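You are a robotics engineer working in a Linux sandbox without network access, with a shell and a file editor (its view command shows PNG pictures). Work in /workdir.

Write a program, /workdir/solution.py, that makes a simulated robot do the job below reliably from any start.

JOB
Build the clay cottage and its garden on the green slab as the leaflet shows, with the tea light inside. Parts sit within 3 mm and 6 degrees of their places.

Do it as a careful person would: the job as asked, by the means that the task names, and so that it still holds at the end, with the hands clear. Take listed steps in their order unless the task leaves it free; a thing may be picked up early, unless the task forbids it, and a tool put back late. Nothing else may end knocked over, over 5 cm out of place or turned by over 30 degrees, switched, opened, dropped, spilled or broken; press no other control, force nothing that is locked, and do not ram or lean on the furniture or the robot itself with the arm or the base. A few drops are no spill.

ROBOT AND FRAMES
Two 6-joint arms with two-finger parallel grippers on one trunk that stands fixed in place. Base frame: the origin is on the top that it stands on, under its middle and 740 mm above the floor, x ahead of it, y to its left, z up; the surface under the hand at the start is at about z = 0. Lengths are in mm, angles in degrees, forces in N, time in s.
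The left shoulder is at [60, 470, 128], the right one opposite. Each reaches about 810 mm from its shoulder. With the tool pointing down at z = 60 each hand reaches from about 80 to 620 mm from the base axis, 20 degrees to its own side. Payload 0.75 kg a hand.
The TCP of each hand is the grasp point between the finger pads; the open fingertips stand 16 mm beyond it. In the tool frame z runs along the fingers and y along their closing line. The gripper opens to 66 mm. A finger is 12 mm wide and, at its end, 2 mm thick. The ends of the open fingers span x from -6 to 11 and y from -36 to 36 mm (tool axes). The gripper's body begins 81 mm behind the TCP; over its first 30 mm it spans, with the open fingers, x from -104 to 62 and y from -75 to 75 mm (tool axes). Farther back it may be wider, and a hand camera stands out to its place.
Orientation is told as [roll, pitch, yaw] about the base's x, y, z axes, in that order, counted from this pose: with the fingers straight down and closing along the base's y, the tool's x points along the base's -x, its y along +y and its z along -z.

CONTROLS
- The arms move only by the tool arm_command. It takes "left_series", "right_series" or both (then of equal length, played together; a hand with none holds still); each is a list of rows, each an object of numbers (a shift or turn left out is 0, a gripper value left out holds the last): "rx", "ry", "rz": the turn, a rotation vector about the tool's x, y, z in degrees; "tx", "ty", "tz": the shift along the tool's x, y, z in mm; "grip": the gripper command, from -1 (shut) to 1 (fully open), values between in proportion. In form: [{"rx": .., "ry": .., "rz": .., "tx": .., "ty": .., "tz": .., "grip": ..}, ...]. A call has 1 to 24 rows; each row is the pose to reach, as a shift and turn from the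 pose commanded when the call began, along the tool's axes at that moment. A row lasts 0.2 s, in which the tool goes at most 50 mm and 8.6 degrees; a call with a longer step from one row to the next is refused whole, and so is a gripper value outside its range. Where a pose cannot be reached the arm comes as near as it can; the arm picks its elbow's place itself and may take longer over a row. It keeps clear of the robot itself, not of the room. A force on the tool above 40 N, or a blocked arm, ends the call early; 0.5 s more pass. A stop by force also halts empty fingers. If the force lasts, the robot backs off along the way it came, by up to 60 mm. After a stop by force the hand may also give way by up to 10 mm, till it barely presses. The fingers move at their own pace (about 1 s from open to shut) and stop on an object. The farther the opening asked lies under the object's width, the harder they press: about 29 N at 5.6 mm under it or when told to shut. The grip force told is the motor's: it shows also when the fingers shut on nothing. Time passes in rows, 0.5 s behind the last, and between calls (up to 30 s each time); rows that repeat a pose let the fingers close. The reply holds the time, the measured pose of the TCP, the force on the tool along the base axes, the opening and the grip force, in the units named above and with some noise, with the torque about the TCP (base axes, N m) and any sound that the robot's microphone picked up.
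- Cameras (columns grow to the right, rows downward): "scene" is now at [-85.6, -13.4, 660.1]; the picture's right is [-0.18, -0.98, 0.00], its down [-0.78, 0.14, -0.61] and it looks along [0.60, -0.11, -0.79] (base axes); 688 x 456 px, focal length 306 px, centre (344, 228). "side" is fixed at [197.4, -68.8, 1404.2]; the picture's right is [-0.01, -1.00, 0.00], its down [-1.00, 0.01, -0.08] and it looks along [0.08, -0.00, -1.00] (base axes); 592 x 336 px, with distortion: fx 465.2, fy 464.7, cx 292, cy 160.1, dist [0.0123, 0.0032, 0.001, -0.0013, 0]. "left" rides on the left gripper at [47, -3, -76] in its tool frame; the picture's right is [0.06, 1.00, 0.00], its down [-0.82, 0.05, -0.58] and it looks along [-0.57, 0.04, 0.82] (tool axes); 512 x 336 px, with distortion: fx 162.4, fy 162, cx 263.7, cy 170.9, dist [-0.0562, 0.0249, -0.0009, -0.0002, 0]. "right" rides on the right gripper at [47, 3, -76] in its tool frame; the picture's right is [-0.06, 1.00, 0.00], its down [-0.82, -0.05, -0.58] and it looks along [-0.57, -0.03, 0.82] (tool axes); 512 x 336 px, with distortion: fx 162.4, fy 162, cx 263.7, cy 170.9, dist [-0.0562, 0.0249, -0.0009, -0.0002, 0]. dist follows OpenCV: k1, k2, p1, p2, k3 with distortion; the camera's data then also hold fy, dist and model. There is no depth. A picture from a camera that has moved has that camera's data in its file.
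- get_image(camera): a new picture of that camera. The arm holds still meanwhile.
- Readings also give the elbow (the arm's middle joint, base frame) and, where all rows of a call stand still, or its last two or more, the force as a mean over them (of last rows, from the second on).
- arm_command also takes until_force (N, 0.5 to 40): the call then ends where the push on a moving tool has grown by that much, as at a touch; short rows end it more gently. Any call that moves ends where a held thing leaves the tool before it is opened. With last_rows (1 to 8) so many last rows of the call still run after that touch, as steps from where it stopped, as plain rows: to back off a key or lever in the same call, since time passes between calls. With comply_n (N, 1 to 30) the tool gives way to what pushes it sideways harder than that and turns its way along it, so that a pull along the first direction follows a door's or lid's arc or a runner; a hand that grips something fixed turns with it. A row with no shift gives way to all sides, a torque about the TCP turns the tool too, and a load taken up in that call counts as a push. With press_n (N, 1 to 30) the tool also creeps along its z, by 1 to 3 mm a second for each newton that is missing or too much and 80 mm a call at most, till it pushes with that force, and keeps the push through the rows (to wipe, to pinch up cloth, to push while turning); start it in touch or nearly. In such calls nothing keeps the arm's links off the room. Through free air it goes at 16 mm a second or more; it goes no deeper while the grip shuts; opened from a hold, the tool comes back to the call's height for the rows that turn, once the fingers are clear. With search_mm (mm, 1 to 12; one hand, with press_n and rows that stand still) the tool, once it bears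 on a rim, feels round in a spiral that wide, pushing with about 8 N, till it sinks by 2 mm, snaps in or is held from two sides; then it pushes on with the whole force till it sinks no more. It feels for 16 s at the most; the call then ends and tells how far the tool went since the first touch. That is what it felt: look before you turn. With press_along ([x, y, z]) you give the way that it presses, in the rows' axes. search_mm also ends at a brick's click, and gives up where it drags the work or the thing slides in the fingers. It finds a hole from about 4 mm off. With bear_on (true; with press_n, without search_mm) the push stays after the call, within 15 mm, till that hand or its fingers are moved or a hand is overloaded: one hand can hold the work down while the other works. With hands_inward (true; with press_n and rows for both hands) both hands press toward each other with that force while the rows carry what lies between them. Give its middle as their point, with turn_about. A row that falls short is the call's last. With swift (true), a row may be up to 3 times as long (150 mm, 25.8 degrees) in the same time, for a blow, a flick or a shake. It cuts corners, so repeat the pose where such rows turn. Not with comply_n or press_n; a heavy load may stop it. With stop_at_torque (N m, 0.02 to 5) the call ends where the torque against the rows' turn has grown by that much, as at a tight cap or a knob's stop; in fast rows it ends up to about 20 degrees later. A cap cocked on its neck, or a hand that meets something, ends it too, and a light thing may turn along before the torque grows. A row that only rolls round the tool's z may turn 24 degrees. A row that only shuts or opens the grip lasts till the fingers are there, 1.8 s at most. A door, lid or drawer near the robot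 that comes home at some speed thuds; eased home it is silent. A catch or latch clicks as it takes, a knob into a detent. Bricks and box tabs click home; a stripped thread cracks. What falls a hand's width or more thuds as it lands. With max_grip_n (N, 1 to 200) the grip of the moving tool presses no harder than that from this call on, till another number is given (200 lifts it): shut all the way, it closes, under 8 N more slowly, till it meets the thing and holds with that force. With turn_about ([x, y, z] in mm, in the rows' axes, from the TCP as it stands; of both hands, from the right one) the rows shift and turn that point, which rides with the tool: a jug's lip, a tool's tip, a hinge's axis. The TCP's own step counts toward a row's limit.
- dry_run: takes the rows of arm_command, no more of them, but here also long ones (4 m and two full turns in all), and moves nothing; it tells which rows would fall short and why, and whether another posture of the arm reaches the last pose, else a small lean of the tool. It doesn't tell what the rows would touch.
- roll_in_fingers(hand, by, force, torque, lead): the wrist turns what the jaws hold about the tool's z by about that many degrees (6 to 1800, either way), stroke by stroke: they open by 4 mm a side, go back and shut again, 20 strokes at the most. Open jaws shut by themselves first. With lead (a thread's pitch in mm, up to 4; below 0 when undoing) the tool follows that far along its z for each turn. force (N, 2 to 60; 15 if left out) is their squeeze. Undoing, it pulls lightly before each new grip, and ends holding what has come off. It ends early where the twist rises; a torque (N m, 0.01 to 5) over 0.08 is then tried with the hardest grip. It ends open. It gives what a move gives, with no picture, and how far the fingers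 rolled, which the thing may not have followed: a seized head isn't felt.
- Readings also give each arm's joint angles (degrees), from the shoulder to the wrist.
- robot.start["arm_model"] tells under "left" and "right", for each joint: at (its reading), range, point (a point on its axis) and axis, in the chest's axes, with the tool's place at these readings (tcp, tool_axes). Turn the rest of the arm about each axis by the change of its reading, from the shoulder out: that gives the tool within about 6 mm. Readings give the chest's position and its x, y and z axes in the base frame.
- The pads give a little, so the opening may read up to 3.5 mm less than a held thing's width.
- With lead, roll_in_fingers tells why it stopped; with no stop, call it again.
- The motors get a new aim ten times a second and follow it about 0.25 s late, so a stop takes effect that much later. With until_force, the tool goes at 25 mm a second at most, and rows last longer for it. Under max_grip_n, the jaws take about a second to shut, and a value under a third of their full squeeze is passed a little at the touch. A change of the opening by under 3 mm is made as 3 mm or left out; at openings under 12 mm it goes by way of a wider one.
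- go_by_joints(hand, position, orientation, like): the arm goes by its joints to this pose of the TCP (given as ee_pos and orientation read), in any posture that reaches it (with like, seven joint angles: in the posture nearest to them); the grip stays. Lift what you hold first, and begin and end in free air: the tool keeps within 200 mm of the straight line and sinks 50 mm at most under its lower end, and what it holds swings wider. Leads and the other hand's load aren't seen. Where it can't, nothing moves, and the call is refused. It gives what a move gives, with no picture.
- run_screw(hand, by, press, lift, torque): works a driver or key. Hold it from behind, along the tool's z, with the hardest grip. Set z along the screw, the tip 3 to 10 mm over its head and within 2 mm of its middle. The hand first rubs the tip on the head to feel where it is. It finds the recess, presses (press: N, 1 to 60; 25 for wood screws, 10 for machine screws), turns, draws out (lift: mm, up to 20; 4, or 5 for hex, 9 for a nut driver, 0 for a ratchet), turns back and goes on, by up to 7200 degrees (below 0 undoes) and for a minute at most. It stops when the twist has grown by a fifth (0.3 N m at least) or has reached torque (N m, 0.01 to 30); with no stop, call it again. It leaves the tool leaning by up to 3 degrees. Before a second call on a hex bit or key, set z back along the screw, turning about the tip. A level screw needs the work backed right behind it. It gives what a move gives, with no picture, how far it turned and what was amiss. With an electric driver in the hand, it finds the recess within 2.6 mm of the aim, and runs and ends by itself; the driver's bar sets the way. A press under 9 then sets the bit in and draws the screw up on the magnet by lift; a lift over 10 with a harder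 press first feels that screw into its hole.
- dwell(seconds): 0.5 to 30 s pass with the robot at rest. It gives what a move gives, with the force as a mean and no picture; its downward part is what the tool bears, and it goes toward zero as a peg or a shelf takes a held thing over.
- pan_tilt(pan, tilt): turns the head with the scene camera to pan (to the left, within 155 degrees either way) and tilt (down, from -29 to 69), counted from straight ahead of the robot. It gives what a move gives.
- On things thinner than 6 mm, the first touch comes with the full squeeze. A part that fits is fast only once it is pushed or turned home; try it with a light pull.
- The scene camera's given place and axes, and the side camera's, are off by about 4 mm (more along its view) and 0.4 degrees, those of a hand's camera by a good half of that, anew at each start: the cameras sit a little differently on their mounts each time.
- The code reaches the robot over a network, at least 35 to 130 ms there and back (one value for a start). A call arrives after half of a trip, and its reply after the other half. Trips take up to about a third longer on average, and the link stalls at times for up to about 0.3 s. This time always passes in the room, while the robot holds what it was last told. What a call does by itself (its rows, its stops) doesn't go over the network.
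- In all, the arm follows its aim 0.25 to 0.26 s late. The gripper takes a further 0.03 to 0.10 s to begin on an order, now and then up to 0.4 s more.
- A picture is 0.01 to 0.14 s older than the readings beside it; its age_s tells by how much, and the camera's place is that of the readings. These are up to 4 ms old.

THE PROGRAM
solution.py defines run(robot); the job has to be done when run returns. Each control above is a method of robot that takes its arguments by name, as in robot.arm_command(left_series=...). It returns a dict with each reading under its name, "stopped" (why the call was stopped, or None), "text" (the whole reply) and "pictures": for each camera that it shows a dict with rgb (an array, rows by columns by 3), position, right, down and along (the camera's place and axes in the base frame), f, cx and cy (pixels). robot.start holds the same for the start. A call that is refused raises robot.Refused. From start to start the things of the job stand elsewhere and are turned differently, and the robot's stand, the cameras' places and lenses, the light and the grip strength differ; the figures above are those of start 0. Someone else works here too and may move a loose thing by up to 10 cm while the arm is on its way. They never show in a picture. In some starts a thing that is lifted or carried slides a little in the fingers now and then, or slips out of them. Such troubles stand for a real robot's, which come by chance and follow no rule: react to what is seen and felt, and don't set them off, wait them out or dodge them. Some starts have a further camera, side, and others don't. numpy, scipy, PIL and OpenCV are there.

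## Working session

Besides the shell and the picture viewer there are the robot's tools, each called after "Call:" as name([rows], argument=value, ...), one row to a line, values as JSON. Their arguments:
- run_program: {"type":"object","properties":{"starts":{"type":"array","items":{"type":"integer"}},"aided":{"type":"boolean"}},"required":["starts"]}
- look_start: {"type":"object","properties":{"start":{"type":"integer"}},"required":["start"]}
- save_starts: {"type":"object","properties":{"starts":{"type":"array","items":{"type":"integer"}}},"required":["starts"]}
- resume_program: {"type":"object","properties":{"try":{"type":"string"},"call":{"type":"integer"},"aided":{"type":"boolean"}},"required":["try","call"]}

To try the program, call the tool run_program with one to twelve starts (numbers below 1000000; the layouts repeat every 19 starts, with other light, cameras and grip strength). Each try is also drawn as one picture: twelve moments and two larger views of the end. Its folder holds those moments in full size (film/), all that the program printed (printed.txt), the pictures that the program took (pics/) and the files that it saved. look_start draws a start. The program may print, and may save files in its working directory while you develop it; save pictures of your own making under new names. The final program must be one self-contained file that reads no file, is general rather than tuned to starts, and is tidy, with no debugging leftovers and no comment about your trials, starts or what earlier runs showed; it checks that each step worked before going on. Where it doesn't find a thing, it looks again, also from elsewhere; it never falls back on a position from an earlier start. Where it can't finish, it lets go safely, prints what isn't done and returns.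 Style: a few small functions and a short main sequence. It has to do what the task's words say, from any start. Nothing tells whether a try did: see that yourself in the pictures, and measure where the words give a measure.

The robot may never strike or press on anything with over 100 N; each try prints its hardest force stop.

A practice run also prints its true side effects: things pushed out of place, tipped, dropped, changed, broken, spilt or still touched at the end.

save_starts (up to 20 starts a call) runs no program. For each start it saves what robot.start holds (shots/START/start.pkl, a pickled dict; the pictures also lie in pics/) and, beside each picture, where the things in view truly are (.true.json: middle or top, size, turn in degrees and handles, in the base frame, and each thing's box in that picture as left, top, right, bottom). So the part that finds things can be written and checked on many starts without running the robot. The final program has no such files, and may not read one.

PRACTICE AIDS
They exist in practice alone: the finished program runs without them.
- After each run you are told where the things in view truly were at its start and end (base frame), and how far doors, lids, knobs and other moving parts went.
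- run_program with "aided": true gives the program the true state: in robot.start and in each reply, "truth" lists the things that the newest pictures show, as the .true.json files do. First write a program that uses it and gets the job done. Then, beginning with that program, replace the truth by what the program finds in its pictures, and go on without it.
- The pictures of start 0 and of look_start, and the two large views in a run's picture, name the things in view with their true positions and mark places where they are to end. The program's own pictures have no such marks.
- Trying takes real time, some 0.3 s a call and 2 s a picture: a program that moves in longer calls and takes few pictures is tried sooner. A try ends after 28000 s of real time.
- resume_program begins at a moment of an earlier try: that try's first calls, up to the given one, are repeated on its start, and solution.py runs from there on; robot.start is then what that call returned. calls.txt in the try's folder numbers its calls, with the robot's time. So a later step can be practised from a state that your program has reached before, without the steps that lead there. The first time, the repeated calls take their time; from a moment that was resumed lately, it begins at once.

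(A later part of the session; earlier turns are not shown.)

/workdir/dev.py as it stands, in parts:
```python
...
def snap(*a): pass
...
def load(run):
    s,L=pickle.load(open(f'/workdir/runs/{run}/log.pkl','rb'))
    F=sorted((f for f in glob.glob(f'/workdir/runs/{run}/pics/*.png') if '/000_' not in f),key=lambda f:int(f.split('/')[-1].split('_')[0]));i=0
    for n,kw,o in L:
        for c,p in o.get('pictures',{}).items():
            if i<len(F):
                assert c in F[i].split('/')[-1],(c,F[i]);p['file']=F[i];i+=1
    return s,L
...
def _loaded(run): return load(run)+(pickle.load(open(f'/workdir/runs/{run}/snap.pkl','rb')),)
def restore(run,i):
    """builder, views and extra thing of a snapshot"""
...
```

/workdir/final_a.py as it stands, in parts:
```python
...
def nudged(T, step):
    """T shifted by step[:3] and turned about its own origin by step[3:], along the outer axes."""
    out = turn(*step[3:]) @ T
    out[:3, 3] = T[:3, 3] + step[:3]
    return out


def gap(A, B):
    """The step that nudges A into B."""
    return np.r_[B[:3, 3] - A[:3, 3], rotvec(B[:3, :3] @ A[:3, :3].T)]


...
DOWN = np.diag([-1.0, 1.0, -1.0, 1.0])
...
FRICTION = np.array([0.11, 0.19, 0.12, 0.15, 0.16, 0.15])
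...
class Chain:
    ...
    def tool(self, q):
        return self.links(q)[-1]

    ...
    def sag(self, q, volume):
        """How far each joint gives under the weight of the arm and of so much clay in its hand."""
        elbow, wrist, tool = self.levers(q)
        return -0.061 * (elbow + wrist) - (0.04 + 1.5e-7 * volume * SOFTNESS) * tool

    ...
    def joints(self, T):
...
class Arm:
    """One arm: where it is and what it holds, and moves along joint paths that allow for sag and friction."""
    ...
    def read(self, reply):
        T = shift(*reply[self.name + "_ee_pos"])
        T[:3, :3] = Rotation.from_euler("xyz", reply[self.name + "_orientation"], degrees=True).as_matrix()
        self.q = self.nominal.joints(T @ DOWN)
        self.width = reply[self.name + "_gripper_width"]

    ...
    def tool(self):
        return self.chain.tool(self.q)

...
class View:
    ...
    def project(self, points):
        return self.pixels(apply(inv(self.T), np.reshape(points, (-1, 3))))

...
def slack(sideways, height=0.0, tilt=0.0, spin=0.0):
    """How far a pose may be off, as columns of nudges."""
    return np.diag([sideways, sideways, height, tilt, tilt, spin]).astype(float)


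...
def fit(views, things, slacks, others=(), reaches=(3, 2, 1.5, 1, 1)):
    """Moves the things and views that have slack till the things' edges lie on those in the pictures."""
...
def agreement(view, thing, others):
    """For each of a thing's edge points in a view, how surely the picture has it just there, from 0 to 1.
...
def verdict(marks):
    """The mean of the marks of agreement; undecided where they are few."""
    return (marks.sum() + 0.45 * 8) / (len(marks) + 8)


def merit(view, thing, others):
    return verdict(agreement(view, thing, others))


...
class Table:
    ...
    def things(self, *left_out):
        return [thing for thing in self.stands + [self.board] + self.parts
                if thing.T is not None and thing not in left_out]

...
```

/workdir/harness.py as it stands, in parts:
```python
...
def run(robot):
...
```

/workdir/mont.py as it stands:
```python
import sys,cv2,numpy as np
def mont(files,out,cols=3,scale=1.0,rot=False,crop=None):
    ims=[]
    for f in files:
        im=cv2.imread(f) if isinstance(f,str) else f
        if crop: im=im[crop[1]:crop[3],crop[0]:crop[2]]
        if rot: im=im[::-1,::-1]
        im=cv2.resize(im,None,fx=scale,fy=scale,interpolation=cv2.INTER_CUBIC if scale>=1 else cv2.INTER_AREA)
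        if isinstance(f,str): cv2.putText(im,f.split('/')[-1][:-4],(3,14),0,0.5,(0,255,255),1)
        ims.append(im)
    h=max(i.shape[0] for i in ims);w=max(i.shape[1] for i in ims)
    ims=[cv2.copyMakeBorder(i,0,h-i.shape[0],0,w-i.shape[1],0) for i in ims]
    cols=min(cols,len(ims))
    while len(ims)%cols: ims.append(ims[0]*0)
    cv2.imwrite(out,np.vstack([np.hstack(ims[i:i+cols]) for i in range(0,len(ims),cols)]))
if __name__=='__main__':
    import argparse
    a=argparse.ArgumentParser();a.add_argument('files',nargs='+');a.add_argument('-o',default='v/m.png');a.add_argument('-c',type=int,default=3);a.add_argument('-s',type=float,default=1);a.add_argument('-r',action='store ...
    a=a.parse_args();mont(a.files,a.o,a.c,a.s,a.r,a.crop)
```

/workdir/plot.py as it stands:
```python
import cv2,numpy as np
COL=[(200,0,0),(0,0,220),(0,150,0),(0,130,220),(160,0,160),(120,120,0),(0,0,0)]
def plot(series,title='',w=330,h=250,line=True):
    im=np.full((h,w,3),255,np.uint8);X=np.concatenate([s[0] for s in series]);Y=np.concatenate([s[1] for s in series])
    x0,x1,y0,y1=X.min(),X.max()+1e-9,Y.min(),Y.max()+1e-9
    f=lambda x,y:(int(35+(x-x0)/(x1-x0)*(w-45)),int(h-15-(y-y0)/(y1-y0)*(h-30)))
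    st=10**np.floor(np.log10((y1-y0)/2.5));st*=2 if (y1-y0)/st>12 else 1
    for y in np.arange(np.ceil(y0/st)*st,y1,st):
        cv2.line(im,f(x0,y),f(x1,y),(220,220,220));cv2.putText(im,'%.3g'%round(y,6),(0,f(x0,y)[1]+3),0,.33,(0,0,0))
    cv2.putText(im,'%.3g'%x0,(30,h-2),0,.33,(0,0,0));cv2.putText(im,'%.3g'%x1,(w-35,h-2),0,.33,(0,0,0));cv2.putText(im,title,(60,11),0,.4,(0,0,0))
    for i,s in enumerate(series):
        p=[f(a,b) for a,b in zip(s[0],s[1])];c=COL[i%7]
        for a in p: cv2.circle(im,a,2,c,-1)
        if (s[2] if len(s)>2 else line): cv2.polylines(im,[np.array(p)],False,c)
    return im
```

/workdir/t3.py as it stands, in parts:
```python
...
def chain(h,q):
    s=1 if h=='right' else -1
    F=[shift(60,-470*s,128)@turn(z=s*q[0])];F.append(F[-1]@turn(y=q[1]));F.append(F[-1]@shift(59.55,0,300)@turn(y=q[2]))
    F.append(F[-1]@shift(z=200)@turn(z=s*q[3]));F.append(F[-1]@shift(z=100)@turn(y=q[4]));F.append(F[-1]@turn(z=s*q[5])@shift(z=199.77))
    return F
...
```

```bash
cd /workdir && grep -n "spot\|locate\|refresh\|FILL\|cal" runs/025_start173/notes.txt | cut -c1-260; cat runs/024_start173/pics/011_left.json; ls runs/024_start173/pics/*.png | sed 's/.*\///' | tr '\n' ' ' | cut -c1-1800; head -5 runs/024_start173/calls.txt; cat mock.py | head -60
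```

```text
4:[29] cal left (0.86 0.85 0.85 0.94 0.95 0.86 0.87)
5:[40] cal (0.7 0.2 -0.3 -2.7 -4.5 2.3 -15.2 3 -1 0.2 0 -0.2 -1.2 -1.9 3 0.1 0.2 0) (0.34 0.67 0.33 0.1 0.09 0.09) (372.9 233.8 27) #0
6:[65] cal right (0.87 0.88 0.84 0.9 0.93 0.84 0.87)
7:[75] cal (0.3 0.2 0 -0.7 -0.2 -2.9 4.7 2.6 0.6 -0.1 -0.2 0.1 1.4 -1.7 -1.2 0 0 0) (0.12 0.16 0.21 0.04 0.05 0.04) (364.8 -351 27) #1
8:[78] spot back wall (478.6 234.4 46) 0.00 0.67 (70.8)
9:[78] spot doorway wall (423.4 234.4 46) 0.00 0.63 (62.9)
10:[78] spot gable (368.1 233.8 57.5) 0.00 0.68 (56)
11:[78] spot gable (313.1 233.6 57.5) 0.00 0.69 (56.6)
12:[78] spot door (258.6 233.9 42) 0.00 0.72 (22.8)
13:[78] spot roof (460.1 -206.4 41) 0.00 0.82 (118.8)
14:[78] spot trunk (448.7 -380 44.1) 0.00 0.67 (15.1 13.2 0.5)
15:[78] spot fence (386.1 -352.3 35.8) 0.00 0.56 (38.5 28.7 8)
16:[78] spot crown (344.2 -195.7 30.1) 0.00 0.89 (25.9)
17:[78] spot tea light (198.3 -25.3 23.4) 24.00 0.78 (-16.5 42.8 8.1 8.2 3.3 9.5)
18:[78] spot chimney (515.9 -379.5 25) 0.00 0.66 (-16.1 15.2 16.1 4.5 9.3)
19:[78] spot toadstool (231.5 -202.3 26.6) 135.00 0.68 (-8 -8.7 -7.9 -8.4 -8.5 -8.5 10.1 11 15.8 15.8 14.3)
20:[78] spot toadstool (195.1 -252.8 17.6) 135.00 0.57 (-8 -8.7 -7.9 -8.4 -8.5 -8.5 10.1 11 5.7 11 9.1)
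21:[78] spot toadstool (253.8 -124.7 26.6) 135.00 0.56 (-8 -8.7 -7.9 -8.4 -8.5 -8.5 10.1 5.7 1.3 6.9) #2
22:[79] refresh sl90 ra87 bl82 ba67 do62 ga68 ga68 do71 ro82 tr66 fe56 cr89 te77 ch65 to67 to57 to56 #3
23:[79] ==== FILL tea light
24:[86] locate tea light (198 -25.3 24.1) 21.70 0.62 from (198.3 -25.3 23.4) #4
39:[124] refresh sl89 ra87 bl82 ba67 do62 ga67 ga68 do72 ro82 tr66 fe56 cr89 te79 ch63 to67 to56 to56 #10
40:[124] ==== FILL door
41:[131] locate door (258.3 234 42.7) 0.58 0.58 from (258.6 233.9 42) #11
63:[166] refresh sl89 ra87 bl82 ba67 do63 ga67 ga68 do70 ro82 tr67 fe56 cr88 te77 ch66 to67 to57 to56 #19
64:[166] ==== FILL back wall
65:[173] locate back wall (481 233.3 45) 3.47 0.45 from (478.6 234.4 46) #20
83:[208] refresh sl89 ra88 bl82 ba72 do68 ga67 ga69 do70 ro81 tr66 fe56 cr89 te72 ch65 to68 to57 to56 #27
84:[208] ==== FILL doorway wall
85:[214] locate doorway wall (423.2 234.4 45.8) 0.28 0.70 from (423.4 234.4 46) #28
110:[258] refresh sl91 ra90 bl82 ba72 do74 ga70 ga68 do53 ro82 tr67 fe57 cr88 te66 ch65 to67 to57 to56 #37
111:[258] ==== FILL gable
112:[258] Traceback (most recent call last):
123:    note("==== FILL", seat.kind.name) #dev
126:    if sum('TROUBLE' in t for t in _TXT) >= 3 and a[0] == 'TROUBLE' or (a[0] == '==== FILL' and a[1] == 'gable'): raise KeyError('enough')
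{"position": [387.8, 145.9, 159.7], "right": [0.991, -0.1287, -0.0358], "down": [-0.0035, -0.2932, 0.956], "along": [-0.1336, -0.9474, -0.2911], "f": 162.4, "cx": 263.7, "cy": 170.9, "fy": 162.0, "dist": [-0.0562, 0.0249, -0.0009, -0.0002, 0], "model": "radial", "age_s": 0.031}000_left.png 000_right.png 000_scene.png 000_side.png 007_scene.png 011_left.png 016_left.png 020_left.png 025_left.png 029_left.png 033_left.png 037_left.png 041_left.png 048_left.png 052_left.png 059_right.png 062_right.png 066_right.png 069_right.png 075_right.png 079_right.png 083_right.png 088_right.png 091_right.png 095_right.png 099_scene.png 100_scene.png 103_right.png 108_right.png 115_left.png 122_left.png 127_right.png 129_left.png 130_right.png 132_left.png 133_right.png 136_left.png 137_right.png 145_scene.png 148_left.png 152_left.png 158_left.png 164_left.png 168_right.png 170_left.png 171_right.png 174_left.png 175_right.png 177_left.png 178_right.png 180_left.png 181_right.png 184_left.png 185_right.png 193_scene.png 196_left.png 200_left.png 205_scene.png 209_right.png 212_right.png 216_left.png 219_left.png 226_scene.png 230_right.png 233_right.png 237_left.png 241_left.png 246_left.png 253_scene.png 257_right.png 260_right.png 263_right.png 268_right.png 271_scene.png 275_right.png 278_right.png 282_right.png 286_right.png 290_scene.png 294_right.png 297_right.png 301_right.png 305_right.png 309_right.png 313_scene.png 317_right.png 320_right.png 323_right.png 329_right.png 332_right.png 335_right.png 339_scene.png 343_right.png 346_right.png 349_right.png 355_right.png 358_right.png 363_right.png 367_right.png 371_right.png 374_scene.png 378_right.png 381_right.png 384_right.png 389_right.png 393_right.png 397_right.png 400_scene.png 404_right.png 407_right.png 410_right.png 415_right.png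 419_right.png 424_right.png 427_right.png 431_right.png 436_scene.png 440_right.png 443_right.png 446_right.png 451_right.png 455_right.png 460_right.png 464_right.png 467_right.png 470_right.png 473_right.png 478_scene.png 482_right.png 485_right.png 488_right.png
1 3.5 s arm_command
2 4.3 s go_by_joints
3 8.2 s arm_command
4 9.0 s go_by_joints
5 10.2 s pan_tilt
"""offline stand-in for the robot: python mock.py layout[:first[:last]]"""
import glob,sys,os,json,pickle,time
for _f in sorted(glob.glob('/workdir/src/*.py'))+['/workdir/harness.py']: exec(compile(open(_f).read(),_f,'exec'))
_d=open('/workdir/dev.py').read();exec(_d[_d.index('NAMES='):_d.index('import os')])
RGB={'lawn':(120,175,85),'leaf':(58,100,58),'blue':(50,95,160),'red':(175,65,50),'brown':(95,62,40),'white':(235,232,228),'cream':(225,212,185),'pine':(240,205,150),'pine or cream':(240,205,150),'flame':(240,180,80),'wood':(160,128,88)}
class Mock:
    class Refused(Exception): pass
    def __init__(s,n):
        s.rng=np.random.default_rng(n);s.start=Fake(n).start;s.A={h:Arm(s,h) for h in('left','right')};s.th=shot_truth(n);s.head=(-8,57)
        for k,c,x in((CHIMNEY,1,(530,-330,9)),(LIGHT,1,(150,-100,0)),(TOADSTOOL,3,(170,-300,0))):
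            if sum(t.kind is k for t in s.th)<c: s.th.append(Thing(k,shift(*x)));s.th[-1].tilt=0
        for u in s.th:
            if u.tilt>10: u.T=shift(*u.middle)@turn(z=heading(u.T[:,0]))@turn(x=u.tilt)@shift(*-u.solid.middle)
        for a in s.A.values(): a.chain=Chain(a.chain.side,s.rng.normal(size=18)*np.repeat([.6,2,1,.1,2,.2],3));a.cmd=a.nominal.tool(a.q);a.off=np.zeros(6)
        s.W=Table()
        for t in s.W.stands+s.W.parts[5:7]: t.true=[u for u in s.th if u.kind is t.kind][0]
    def seats(s):
        for t in s.W.stands+s.W.parts[5:7]: t.T=t.true.T
        return sum(s.W.steps,[])+s.W.rests
    def reply(s):
        o=dict(stopped=None,text='',pictures={})
        for h,a in s.A.items():
            T=a.nominal.tool(a.q);o[h+'_ee_pos']=T[:3,3].round(1).tolist();o[h+'_orientation']=Rotation.from_matrix((T@DOWN)[:3,:3]).as_euler('xyz',degrees=True).round(1).tolist();o[h+'_gripper_width']=a.width;o[h+'_contact_force']=[0,0,0]
        return o
    def put(s,a,T):
        q=a.nominal.joints(T);g=a.chain.sag(q,a.held.solid.volume if a.held else 0);q=q+g;f=FRICTION+.57*abs(g);a.q=np.clip(a.q,q-f,q+f)
        if a.held:
            for seat in s.seats():
                if seat.kind is a.held.kind:
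                    d=(a.tool@a.hold)[:3,3]-seat.T[:3,3];r=np.hypot(*d[:2]);was=a.held.T[2,3]-seat.T[2,3];floor=seat.gates[-1] if r>1 and was>seat.gates[-1]-.5 else 0
                    if r<8 and d[2]<floor and was>floor-3: a.q=a.chain.joints(shift(z=floor-d[2])@a.tool)
            a.held.T=a.tool@a.hold
        for t in s.th:
            if t is not a.held and clearance(a.balls(a.q),[t])<-1.5: note('MOCK HIT',a.name,t.kind.name,float(clearance(a.balls(a.q),[t])))
    def arm_command(s,left_series=None,right_series=None,**kw):
        a=s.A['left' if left_series else 'right'];rows=left_series or right_series;T0=a.cmd;assert len(rows)<=24
        if 'tx' in rows[0]: a.off=s.rng.normal(size=6)*[.6,.6,.6,.1,.1,.1]
        for r in rows:
            T=T0@nudged(np.eye(4),np.array([r.get(k,0.) for k in('tx','ty','tz','rx','ry','rz')]));d,an=apart(a.cmd,T)
            assert d<=50 and an<=8.6,(d,an);a.cmd=T;s.put(a,nudged(T,a.off))
            if 'grip' in r:
                w=33*(r['grip']+1)
                if w<1 and not a.held:
                    tip=apply(a.tool,FINGERTIP);t=min((t for t in s.th if t.kind in GRASPS),key=lambda t:clearance(np.r_[tip,0][None],[t],99)+np.linalg.norm(t.middle-tip)/100)
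                    if t.solid.distance(apply(inv(t.T),tip)[None],np.zeros(1),9)<1:
                        g,S=min(itertools.product(GRASPS[t.kind],t.kind.turns),key=lambda x:sum(apart(t.T@x[1]@x[0].T,a.tool)));a.held=t;a.hold=inv(a.tool)@t.T;a.hold=shift(y=-(a.hold@S@g.T)[1,3])@a.hold;a.w0=g.width-1.5
                if a.held and w>a.w0+2:
                    t=a.held;a.held=None
                    for seat in s.seats():
                        if seat.kind is t.kind and apart(seat.T,t.T)[0]<4: t.T=t.twin(seat.T)
                a.width=a.w0 if a.held else w
        return s.reply()
    def go_by_joints(s,hand,position,orientation,like):
        a=s.A[hand];a.cmd=a.nominal.tool(np.delete(like,2));s.put(a,a.cmd);return s.reply()
    def dwell(s,seconds): return s.reply()
    def pan_tilt(s,pan,tilt): s.head=pan,tilt;return s.reply()
    def get_image(s,camera):
        p=dict(s.start['pictures'][camera])
        if camera=='scene': T=shift(*p['position'])@turn(z=s.head[0]-90)@turn(x=-90-s.head[1]);true=nudged(T,np.array([3,-2,3,.3,-.2,.3]))
        else: a=s.A[camera];T=a.nominal.tool(a.q)@a.mount;true=a.tool@a.lens
```

```bash
cd /workdir && cat > replay.py <<'E'
"""replay.py run [troubles]: feeds a harness-less run's pictures to the dev build; writes notes/snap/log into the run folder"""
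import glob,sys,os,json,pickle
for _f in sorted(glob.glob(os.environ.get('SRC','/workdir/src')+'/*.py'))+['/workdir/harness.py']: exec(compile(open(_f).read(),_f,'exec'))
RUN='/workdir/runs/'+sys.argv[1].split('/')[-1];LIM=int(sys.argv[2]) if len(sys.argv)>2 else 99
def pic(f): return dict(json.load(open(f[:-3]+'json')),rgb=cv2.imread(f)[...,::-1].copy())
class Replay:
    class Refused(Exception): pass
    def __init__(s):
        F=sorted(glob.glob(RUN+'/pics/*.png'),key=lambda f:int(f.split('/')[-1].split('_')[0]));s.F=[f for f in F if '/000_' not in f]
        P={f.split('_')[-1][:-4]:pic(f) for f in F if '/000_' in f}
        s.start=pickle.load(open('/workdir/shots/%s/start.pkl'%RUN.split('start')[-1],'rb'));s.start['pictures']=P
        s.A={h:Arm(s,h) for h in('left','right')}
        for a in s.A.values(): a.cmd=a.nominal.tool(a.q)
    def reply(s):
        o=dict(stopped=None,text='',pictures={})
        for h,a in s.A.items():
            T=a.nominal.tool(a.q);o[h+'_ee_pos']=T[:3,3].tolist();o[h+'_orientation']=Rotation.from_matrix((T@DOWN)[:3,:3]).as_euler('xyz',degrees=True).tolist();o[h+'_gripper_width']=a.width
        return o
    def put(s,a,T):
        b=_B.arms[a.name=='right'];q=a.nominal.joints(T);g=b.chain.sag(q,b.held.solid.volume if b.held else 0);q=q+g;f=FRICTION+.57*abs(g);a.q=np.clip(a.q,q-f,q+f)
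    def arm_command(s,left_series=None,right_series=None):
        a=s.A['left' if left_series else 'right'];T0=a.cmd
        for r in left_series or right_series:
            a.cmd=T0@nudged(np.eye(4),np.array([r.get(k,0.) for k in('tx','ty','tz','rx','ry','rz')]))
            if 'grip' in r: w=33*(r['grip']+1);a.width=w if w>1 else _B.arms[a.name=='right'].grasp.width-1.5
            else: s.put(a,a.cmd)
        return s.reply()
    def go_by_joints(s,hand,position,orientation,like):
        a=s.A[hand];a.cmd=a.nominal.tool(np.delete(like,2));s.put(a,a.cmd);return s.reply()
    def dwell(s,seconds): return s.reply()
    def pan_tilt(s,pan,tilt): return s.reply()
    def get_image(s,camera):
        if sum('TROUBLE' in t for t in _TXT)>=LIM: raise KeyError('enough')
        f=s.F.pop(0);assert camera in f.split('/')[-1],(camera,f)
        return dict(s.reply(),pictures={camera:pic(f)})
os.chdir(RUN);run(Replay())
E
echo
```

```text
(no output)
```

Call:
save_starts(starts=[173,175])

```text
shots/173: start.pkl, pics/000_scene.true.json, pics/000_right.true.json, pics/000_left.true.json, pics/000_side.true.json
shots/175: start.pkl, pics/000_scene.true.json, pics/000_right.true.json, pics/000_left.true.json, pics/000_side.true.json
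```

```bash
cd /workdir && export OMP_NUM_THREADS=1 OPENBLAS_NUM_THREADS=1; (timeout 550 python replay.py 024_start173 3 &  timeout 550 python replay.py 024_start175 ; wait); grep -n "spot\|locate\|refresh\|FILL\|cal\|TROU" runs/024_start173/notes.txt | cut -c1-260;  grep -n "chimney\|TROU" runs/024_start175/notes.txt | cut -c1-260
```

```text
ir/harness.py", line 21, in f
    try: o = getattr(s.r, n)(**kw); _REAL[n] = _REAL.get(n, 0) + np.array([1, time.time() - t0])
             ~~~~~~~~~~~~~~~^^^^^^
  File "/workdir/replay.py", line 34, in get_image
    f=s.F.pop(0);assert camera in f.split('/')[-1],(camera,f)
                        ^^^^^^^^^^^^^^^^^^^^^^^^^^
AssertionError: ('left', '/workdir/runs/024_start175/pics/132_right.png')

Trying again: the back wall is not where it was seen.
Trying again: the back wall is not where it was seen.
Trying again: the back wall is not where it was seen.
^^^^^^^^^
  File "/workdir/harness.py", line 21, in f
    try: o = getattr(s.r, n)(**kw); _REAL[n] = _REAL.get(n, 0) + np.array([1, time.time() - t0])
             ~~~~~~~~~~~~~~~^^^^^^
  File "/workdir/replay.py", line 33, in get_image
    if sum('TROUBLE' in t for t in _TXT)>=LIM: raise KeyError('enough')
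                                               ^^^^^^^^^^^^^^^^^^^^^^^^
KeyError: 'enough'

4:[29] cal left (0.86 0.85 0.85 0.94 0.95 0.82 0.87)
5:[40] cal (0.7 0.1 -0.3 -2.7 -4.5 2.3 -15.3 2.7 -1.2 0.3 0 -0.2 -1.2 -1.9 3.1 0.1 0.2 0) (0.36 0.59 0.36 0.1 0.08 0.09) (373 233.8 27) #0
6:[65] cal right (0.87 0.87 0.84 0.89 0.94 0.84 0.87)
7:[75] cal (0.3 0.2 0 -0.7 -0.2 -2.9 4.6 2.6 0.6 -0.1 -0.2 0.1 1.3 -1.6 -1.2 0 0 0) (0.25 0.23 0.19 0.04 0.05 0.03) (365.1 -351 27) #1
8:[78] spot back wall (478.6 234.5 46) 0.00 0.67 (72)
9:[78] spot doorway wall (423.4 234.4 46) 0.00 0.63 (63.4)
10:[78] spot gable (368.2 233.8 57.5) 0.00 0.68 (55.9)
11:[78] spot gable (313.1 233.7 57.5) 0.00 0.69 (57)
12:[78] spot door (258.6 233.9 42) 0.00 0.72 (23)
13:[78] spot roof (460.2 -206.4 41) 0.00 0.82 (119)
14:[78] spot trunk (450.1 -380.8 44.1) 0.00 0.67 (15.4 13.5 1.1)
15:[78] spot fence (386.1 -352.2 35.8) 0.00 0.56 (38.5 28.5 8.3)
16:[78] spot crown (344.2 -195.6 30.1) 0.00 0.89 (26.2)
17:[78] spot tea light (198.4 -25.3 23.4) 24.00 0.78 (-16.6 42.8 9.3 11.4 3.5 8.6)
18:[78] spot chimney (516 -379.5 25) 0.00 0.65 (-16.1 14.8 15.3 6.4)
19:[78] spot toadstool (231.6 -202 26.6) 135.00 0.70 (-8 -8.7 -8.4 -8.3 -8.4 -8.7 16.9 9.6 10.5 16.9 14.9)
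20:[78] spot toadstool (194 -253.8 17.6) 135.00 0.56 (-8 -8.7 -8.4 -8.3 -8.4 -8.7 9.6 10.5 5.4 10.1 5.7)
21:[78] spot toadstool (253.6 -125.2 26.6) 135.00 0.56 (-8 -8.7 -8.4 -8.3 -8.4 -8.7 9.6 5.4 5.7 6.7) #2
22:[79] refresh sl90 ra87 bl82 ba66 do62 ga68 ga68 do72 ro82 tr66 fe57 cr88 te77 ch64 to70 to57 to55 #3
23:[79] ==== FILL tea light
24:[86] locate tea light (198.2 -25.4 23.9) 22.21 0.64 from (198.4 -25.3 23.4) #4
39:[118] refresh sl89 ra87 bl82 ba67 do62 ga68 ga68 do72 ro81 tr65 fe57 cr89 te79 ch63 to70 to56 to55 #10
40:[118] ==== FILL door
41:[125] locate door (258.2 233.8 42.5) 0.58 0.62 from (258.6 233.9 42) #11
63:[162] refresh sl90 ra87 bl82 ba67 do63 ga68 ga68 do69 ro82 tr67 fe57 cr88 te77 ch65 to70 to56 to55 #19
64:[162] ==== FILL back wall
65:[169] locate back wall (478.6 234.8 45.4) 0.65 0.30 from (478.6 234.5 46) #20
66:[169] TROUBLE the back wall is not where it was seen
67:[173] refresh sl89 ra78 bl82 do62 ga68 ga68 do69 ro82 tr66 fe56 cr88 te77 ch63 to70 to55 to55
68:[173] spot back wall None None None (71.8 -60.5) #21
69:[173] ==== FILL back wall
70:[180] spot back wall (525.8 73.3 36.7) 35.00 0.43 (0 4.7 9.2 2.5 0)
71:[186] locate back wall (522.1 92.2 39.3) 34.24 0.29 from (525.8 73.3 36.7) #22
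72:[186] TROUBLE the back wall is not where it was seen
73:[192] refresh sl90 ra78 bl82 do63 ga68 ga68 do69 ro81 tr67 fe56 cr88 te77 ch65 to69 to56 to55
74:[192] spot back wall None None None (72 -60.3) #23
75:[192] ==== FILL back wall
76:[199] spot back wall (545.8 62.8 28.8) 122.00 0.43 (0 4 8.5 7.2 11.8)
77:[210] locate back wall (567.7 30.2 1.2) 64.02 0.29 from (545.8 62.8 28.8) #24
78:[210] TROUBLE the back wall is not where it was seen
79:[215] Traceback (most recent call last):
90:    self.lookout.refresh()
92:  File "/workdir/src/g_look.py", line 106, in refresh
102:    if sum('TROUBLE' in t for t in _TXT)>=LIM: raise KeyError('enough')
18:[80] spot chimney (552.1 -299.2 25) 0.00 0.68 (-14.8 15 15.1 9.7 3.2)
```

```bash
cd /workdir && cat sh.py; python sh.py 024_start173 20 75 4 2>&1 | tail; python - <<'E'
from dev import *
B,V,x=restore('024_start173',20)
part=B.table.parts[0]
for v in V: 
    m=agreement(v,x,B.table.things(part));print(len(m),verdict(m),v.T[:3,3]-x.middle, merit(v,B.table.rack,B.table.things()),merit(v,B.table.parts[1],B.table.things()))
B,V,x=restore('025_start173',20)
part=B.table.parts[0]
for v in V: 
    m=agreement(v,x,B.table.things(part));print(len(m),verdict(m),v.T[:3,3]-x.middle, merit(v,B.table.rack,B.table.things()),merit(v,B.table.parts[1],B.table.things()))
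E
```

```text
"""sh.py run snap[,snap..] [half-size px] [scale] [raw]: overlays"""
from dev import *
run=sys.argv[1];h=int(sys.argv[3]) if len(sys.argv)>3 else 60;sc=int(sys.argv[4]) if len(sys.argv)>4 else 4;mode=sys.argv[5] if len(sys.argv)>5 else 'o';ims=[]
for i in sys.argv[2].split(','):
    i,_,sel=i.partition(':');B,V,x=restore(run,int(i));th=B.table.things()
    if x:
        same=[t for t in th if t.kind is x.kind]
        if same: th.remove(min(same,key=lambda t:apart(t.T,x.T)[0]))
        th.append(x)
    if sel: V=[V[int(c)] for c in sel]
    for m in mode:
        for v in V:
            c=v.project(x.middle)[0].round() if x else None
            ims.append(overlay(v,th if m=='o' else [],sc,np.r_[c-h,c+h] if h else None))
mont(ims,'v/m.png',max(1,1560//ims[0].shape[1]))
372 0.734865058800857 [-56.76  19.05 164.24] 0.7887414802764858 0.8487625392649787
405 0.29967850400574947 [ 83.28 143.99  55.8 ] 0.22353374710435825 0.3358524963155648
359 0.608650877549133 [-59.78  19.68 164.93] 0.8840189261325381 0.8158864861527029
399 0.4544997562711812 [ 80.36 145.57  55.53] 0.26652350054107365 0.3280785352820689
```

View /workdir/v/m.png

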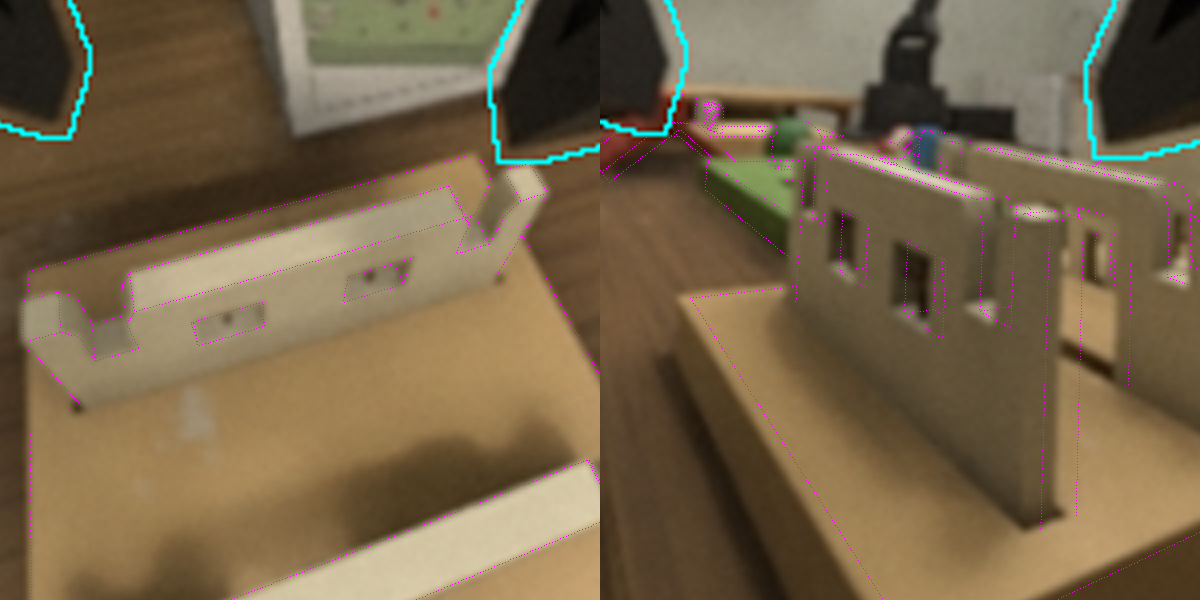

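```bash
cd /workdir && cat > t60.py <<'E'
from dev import *
import dev
for r in sys.argv[1:]:
    r=r.split('/')[-1];S=pickle.load(open(f'runs/{r}/snap.pkl','rb'))
    for i,s in enumerate(S):
        if s['tag']!='locate': continue
        B,V,x=restore(r,i);th=B.table.things()
        for j,v in enumerate(V):
            T0=v.T;st=B.table.stands
            m0=verdict(np.concatenate([agreement(v,t,th) for t in st]))
            p0=v.project(x.middle)[0]
            fit([v],st,{v:slack(2,2,1,1)},th,(5,3,2,1.5,1))
            mk=np.concatenate([agreement(v,t,th) for t in st])
            d=np.linalg.norm(v.project(x.middle)[0]-p0)
            print(r,i,j,x.kind.name.replace(' ','_'),v.cam,'%.2f %.2f %.2f %d px %.1f'%(merit(V[j],x,[]),m0,verdict(mk),len(mk),d),v.q.round(),gap(T0,v.T).round(1),flush=True)
    dev._loaded.cache_clear()
E
cat par.sh; export OMP_NUM_THREADS=1 OPENBLAS_NUM_THREADS=1; (python t60.py 025_start173 runs/022_start13* > /tmp/a.txt & python t60.py runs/022_start14* runs/022_start15* > /tmp/b.txt; wait); cat /tmp/a.txt /tmp/b.txt > /tmp/c.txt; wc -l /tmp/c.txt; sort -k11 -n -r /tmp/c.txt | head -30; awk '{print int($11*2)/2}' /tmp/c.txt | sort -n | uniq -c
```

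```text
#!/bin/bash
# par.sh script args... : one process per arg, two at a time
export OMP_NUM_THREADS=1 OPENBLAS_NUM_THREADS=1; s=$1; shift; printf '%s\n' "$@" | xargs -P2 -n1 python $s
314 /tmp/c.txt
022_start151 119 0 toadstool right 0.25 0.85 0.82 324 px 4.4 [ 50.  12. 115.  29.  67.  53.] [-1.7  1.6 -2.9 -0.2 -1.3 -0.3]
022_start142 137 0 toadstool right 0.24 0.22 0.82 173 px 4.4 [ 39.  -6. 140.   5.  72.  15.] [ 0.9 -2.5 -0.1 -0.2 -0.1  0.2]
022_start142 137 1 toadstool right 0.31 0.08 0.96 216 px 4.3 [103.  13. 127. -18.  87. -11.] [ 1.8 -3.5  0.6 -0.1 -0.   0.2]
022_start151 69 1 chimney right 0.26 0.75 0.91 179 px 3.6 [ 45.  27. 109. -75.  67. 131.] [-0.8  2.7  1.6  0.3 -0.4  0.3]
025_start173 20 1 back_wall left 0.28 0.33 0.83 374 px 3.4 [   1.   51.   51.   57.  112. -118.] [-1.9  0.3  0.2  0.2  0.  -0.5]
022_start139 120 0 toadstool right 0.27 0.64 0.85 326 px 3.1 [ 25.   2. 127.  -1.  81.   5.] [ 1.9 -1.5 -0.6  0.4 -0.   0.4]
022_start139 123 0 toadstool right 0.27 0.65 0.85 326 px 3.0 [ 25.   3. 127.  -1.  81.   5.] [ 1.8 -1.6 -0.6  0.4 -0.   0.4]
022_start139 117 0 toadstool right 0.37 0.49 0.85 221 px 3.0 [ 63.  -6. 141. -22.  72. -26.] [ 1.1 -1.1 -0.1 -0.1 -0.2  0.5]
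022_start142 113 2 toadstool right 0.33 0.86 0.88 341 px 2.9 [104.  16. 117. -43.  79. 142.] [-0.1 -2.   0.1 -0.1 -0.1 -0. ]
022_start135 6 1 tea_light left 0.35 0.78 0.81 927 px 2.9 [ 85.   7. 127. -86.  23. 104.] [ 2.   1.  -0.3 -0.   0.1 -0. ]
022_start142 129 0 toadstool right 0.30 0.29 0.88 437 px 2.8 [ 11.  10. 113.   1.  83.  10.] [ 0.4 -2.4  0.4  0.1  0.   0.3]
022_start149 100 0 toadstool right 0.34 0.70 0.85 59 px 2.7 [ 43.  14. 112.  23.  78.  35.] [ 0.  -0.3 -1.6 -0.1 -0.4  0.2]
022_start142 129 1 toadstool right 0.33 0.30 0.91 473 px 2.5 [ 71.   7. 137. -47.  85. 153.] [ 0.4 -3.2  0.7  0.1 -0.1  0.2]
022_start136 129 1 toadstool right 0.38 0.86 0.84 333 px 2.5 [ 89.  14. 131. -32.  91. 162.] [ 2.8 -0.8 -0.2 -0.   0.1 -0.1]
022_start135 22 1 back_wall left 0.36 0.40 0.85 375 px 2.5 [   2.   49.   55.   57.  111. -119.] [-1.4 -0.5 -0.2  0.3 -0.  -0.4]
022_start142 113 1 toadstool right 0.46 0.50 0.90 305 px 2.4 [ 70. -17. 146.   8.  20. -20.] [-0.4 -0.1 -0.4  0.6  0.3  0.3]
022_start139 123 1 toadstool right 0.35 0.52 0.90 315 px 2.4 [ 68.  -1. 137. -26.  89. 160.] [ 1.  -1.1 -0.  -0.1 -0.   0.4]
022_start139 120 1 toadstool right 0.36 0.61 0.92 316 px 2.4 [ 68.  -1. 137. -26.  89. 160.] [ 1.1 -1.  -0.1 -0.  -0.   0.4]
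022_start146 109 1 toadstool right 0.41 0.76 0.76 271 px 2.1 [ 72.  37.  86. -29. 111. 155.] [ 1.5 -1.6  1.2  0.2  0.  -0.1]
022_start151 85 0 crown right 0.45 0.76 0.91 353 px 2.0 [ 43.  -3. 122.   2.  51. -19.] [ 1.7 -0.7 -0.7  0.1  0.   0.2]
022_start144 92 1 fence right 0.39 0.58 0.85 712 px 1.8 [  -9.   32.   93.   41.  104. -140.] [ 1.2  0.9  0.4  0.  -0.1  0. ]
022_start144 108 1 toadstool right 0.58 0.81 0.91 507 px 1.8 [ 99.  -5. 142. -66.  56. 123.] [ 0.9 -1.2  0.2 -0.1  0.   0.1]
022_start139 67 1 chimney right 0.38 0.81 0.78 247 px 1.6 [ -18.   43.   78.   35.  110. -142.] [ 0.7  1.  -1.5  0.4 -0.1  0.1]
022_start137 127 1 toadstool right 0.48 0.77 0.90 401 px 1.6 [ 70.  15. 131. -26.  93. 161.] [ 1.2 -1.2 -0.8 -0.1 -0.   0. ]
022_start150 67 1 chimney right 0.46 0.71 0.82 307 px 1.5 [ -21.   43.   79.   62.   84. -123.] [ 0.4  1.5  1.  -0.2 -0.1  0. ]
022_start146 101 0 toadstool right 0.53 0.89 0.94 269 px 1.5 [51. 23. 97. 20. 78. 44.] [-0.7  1.5 -1.4 -0.6 -0.5 -0. ]
022_start142 4 1 tea_light right 0.46 0.87 0.94 466 px 1.5 [  77.    7.  129.   88.   13. -108.] [ 0.7 -0.9 -0.7  0.1 -0.   0. ]
022_start144 58 1 roof right 0.45 0.53 0.78 290 px 1.4 [   4.   46.   63.   51.  105. -120.] [ 0.8  0.9  0.9  0.  -0.2  0. ]
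022_start139 91 0 fence right 0.52 0.79 0.85 363 px 1.4 [ 19.  -1. 117.   2.  56. -22.] [ 1.4  0.1  0.2 -0.   0.1  0.3]
022_start151 28 1 doorway_wall left 0.39 0.64 0.79 725 px 1.3 [  12.   44.   66.   54.  112. -125.] [-0.3  0.5  0.6  0.1  0.  -0.2]
    162 0
    101 0.5
     24 1
      7 1.5
      5 2
      7 2.5
      4 3
      1 3.5
      3 4
```

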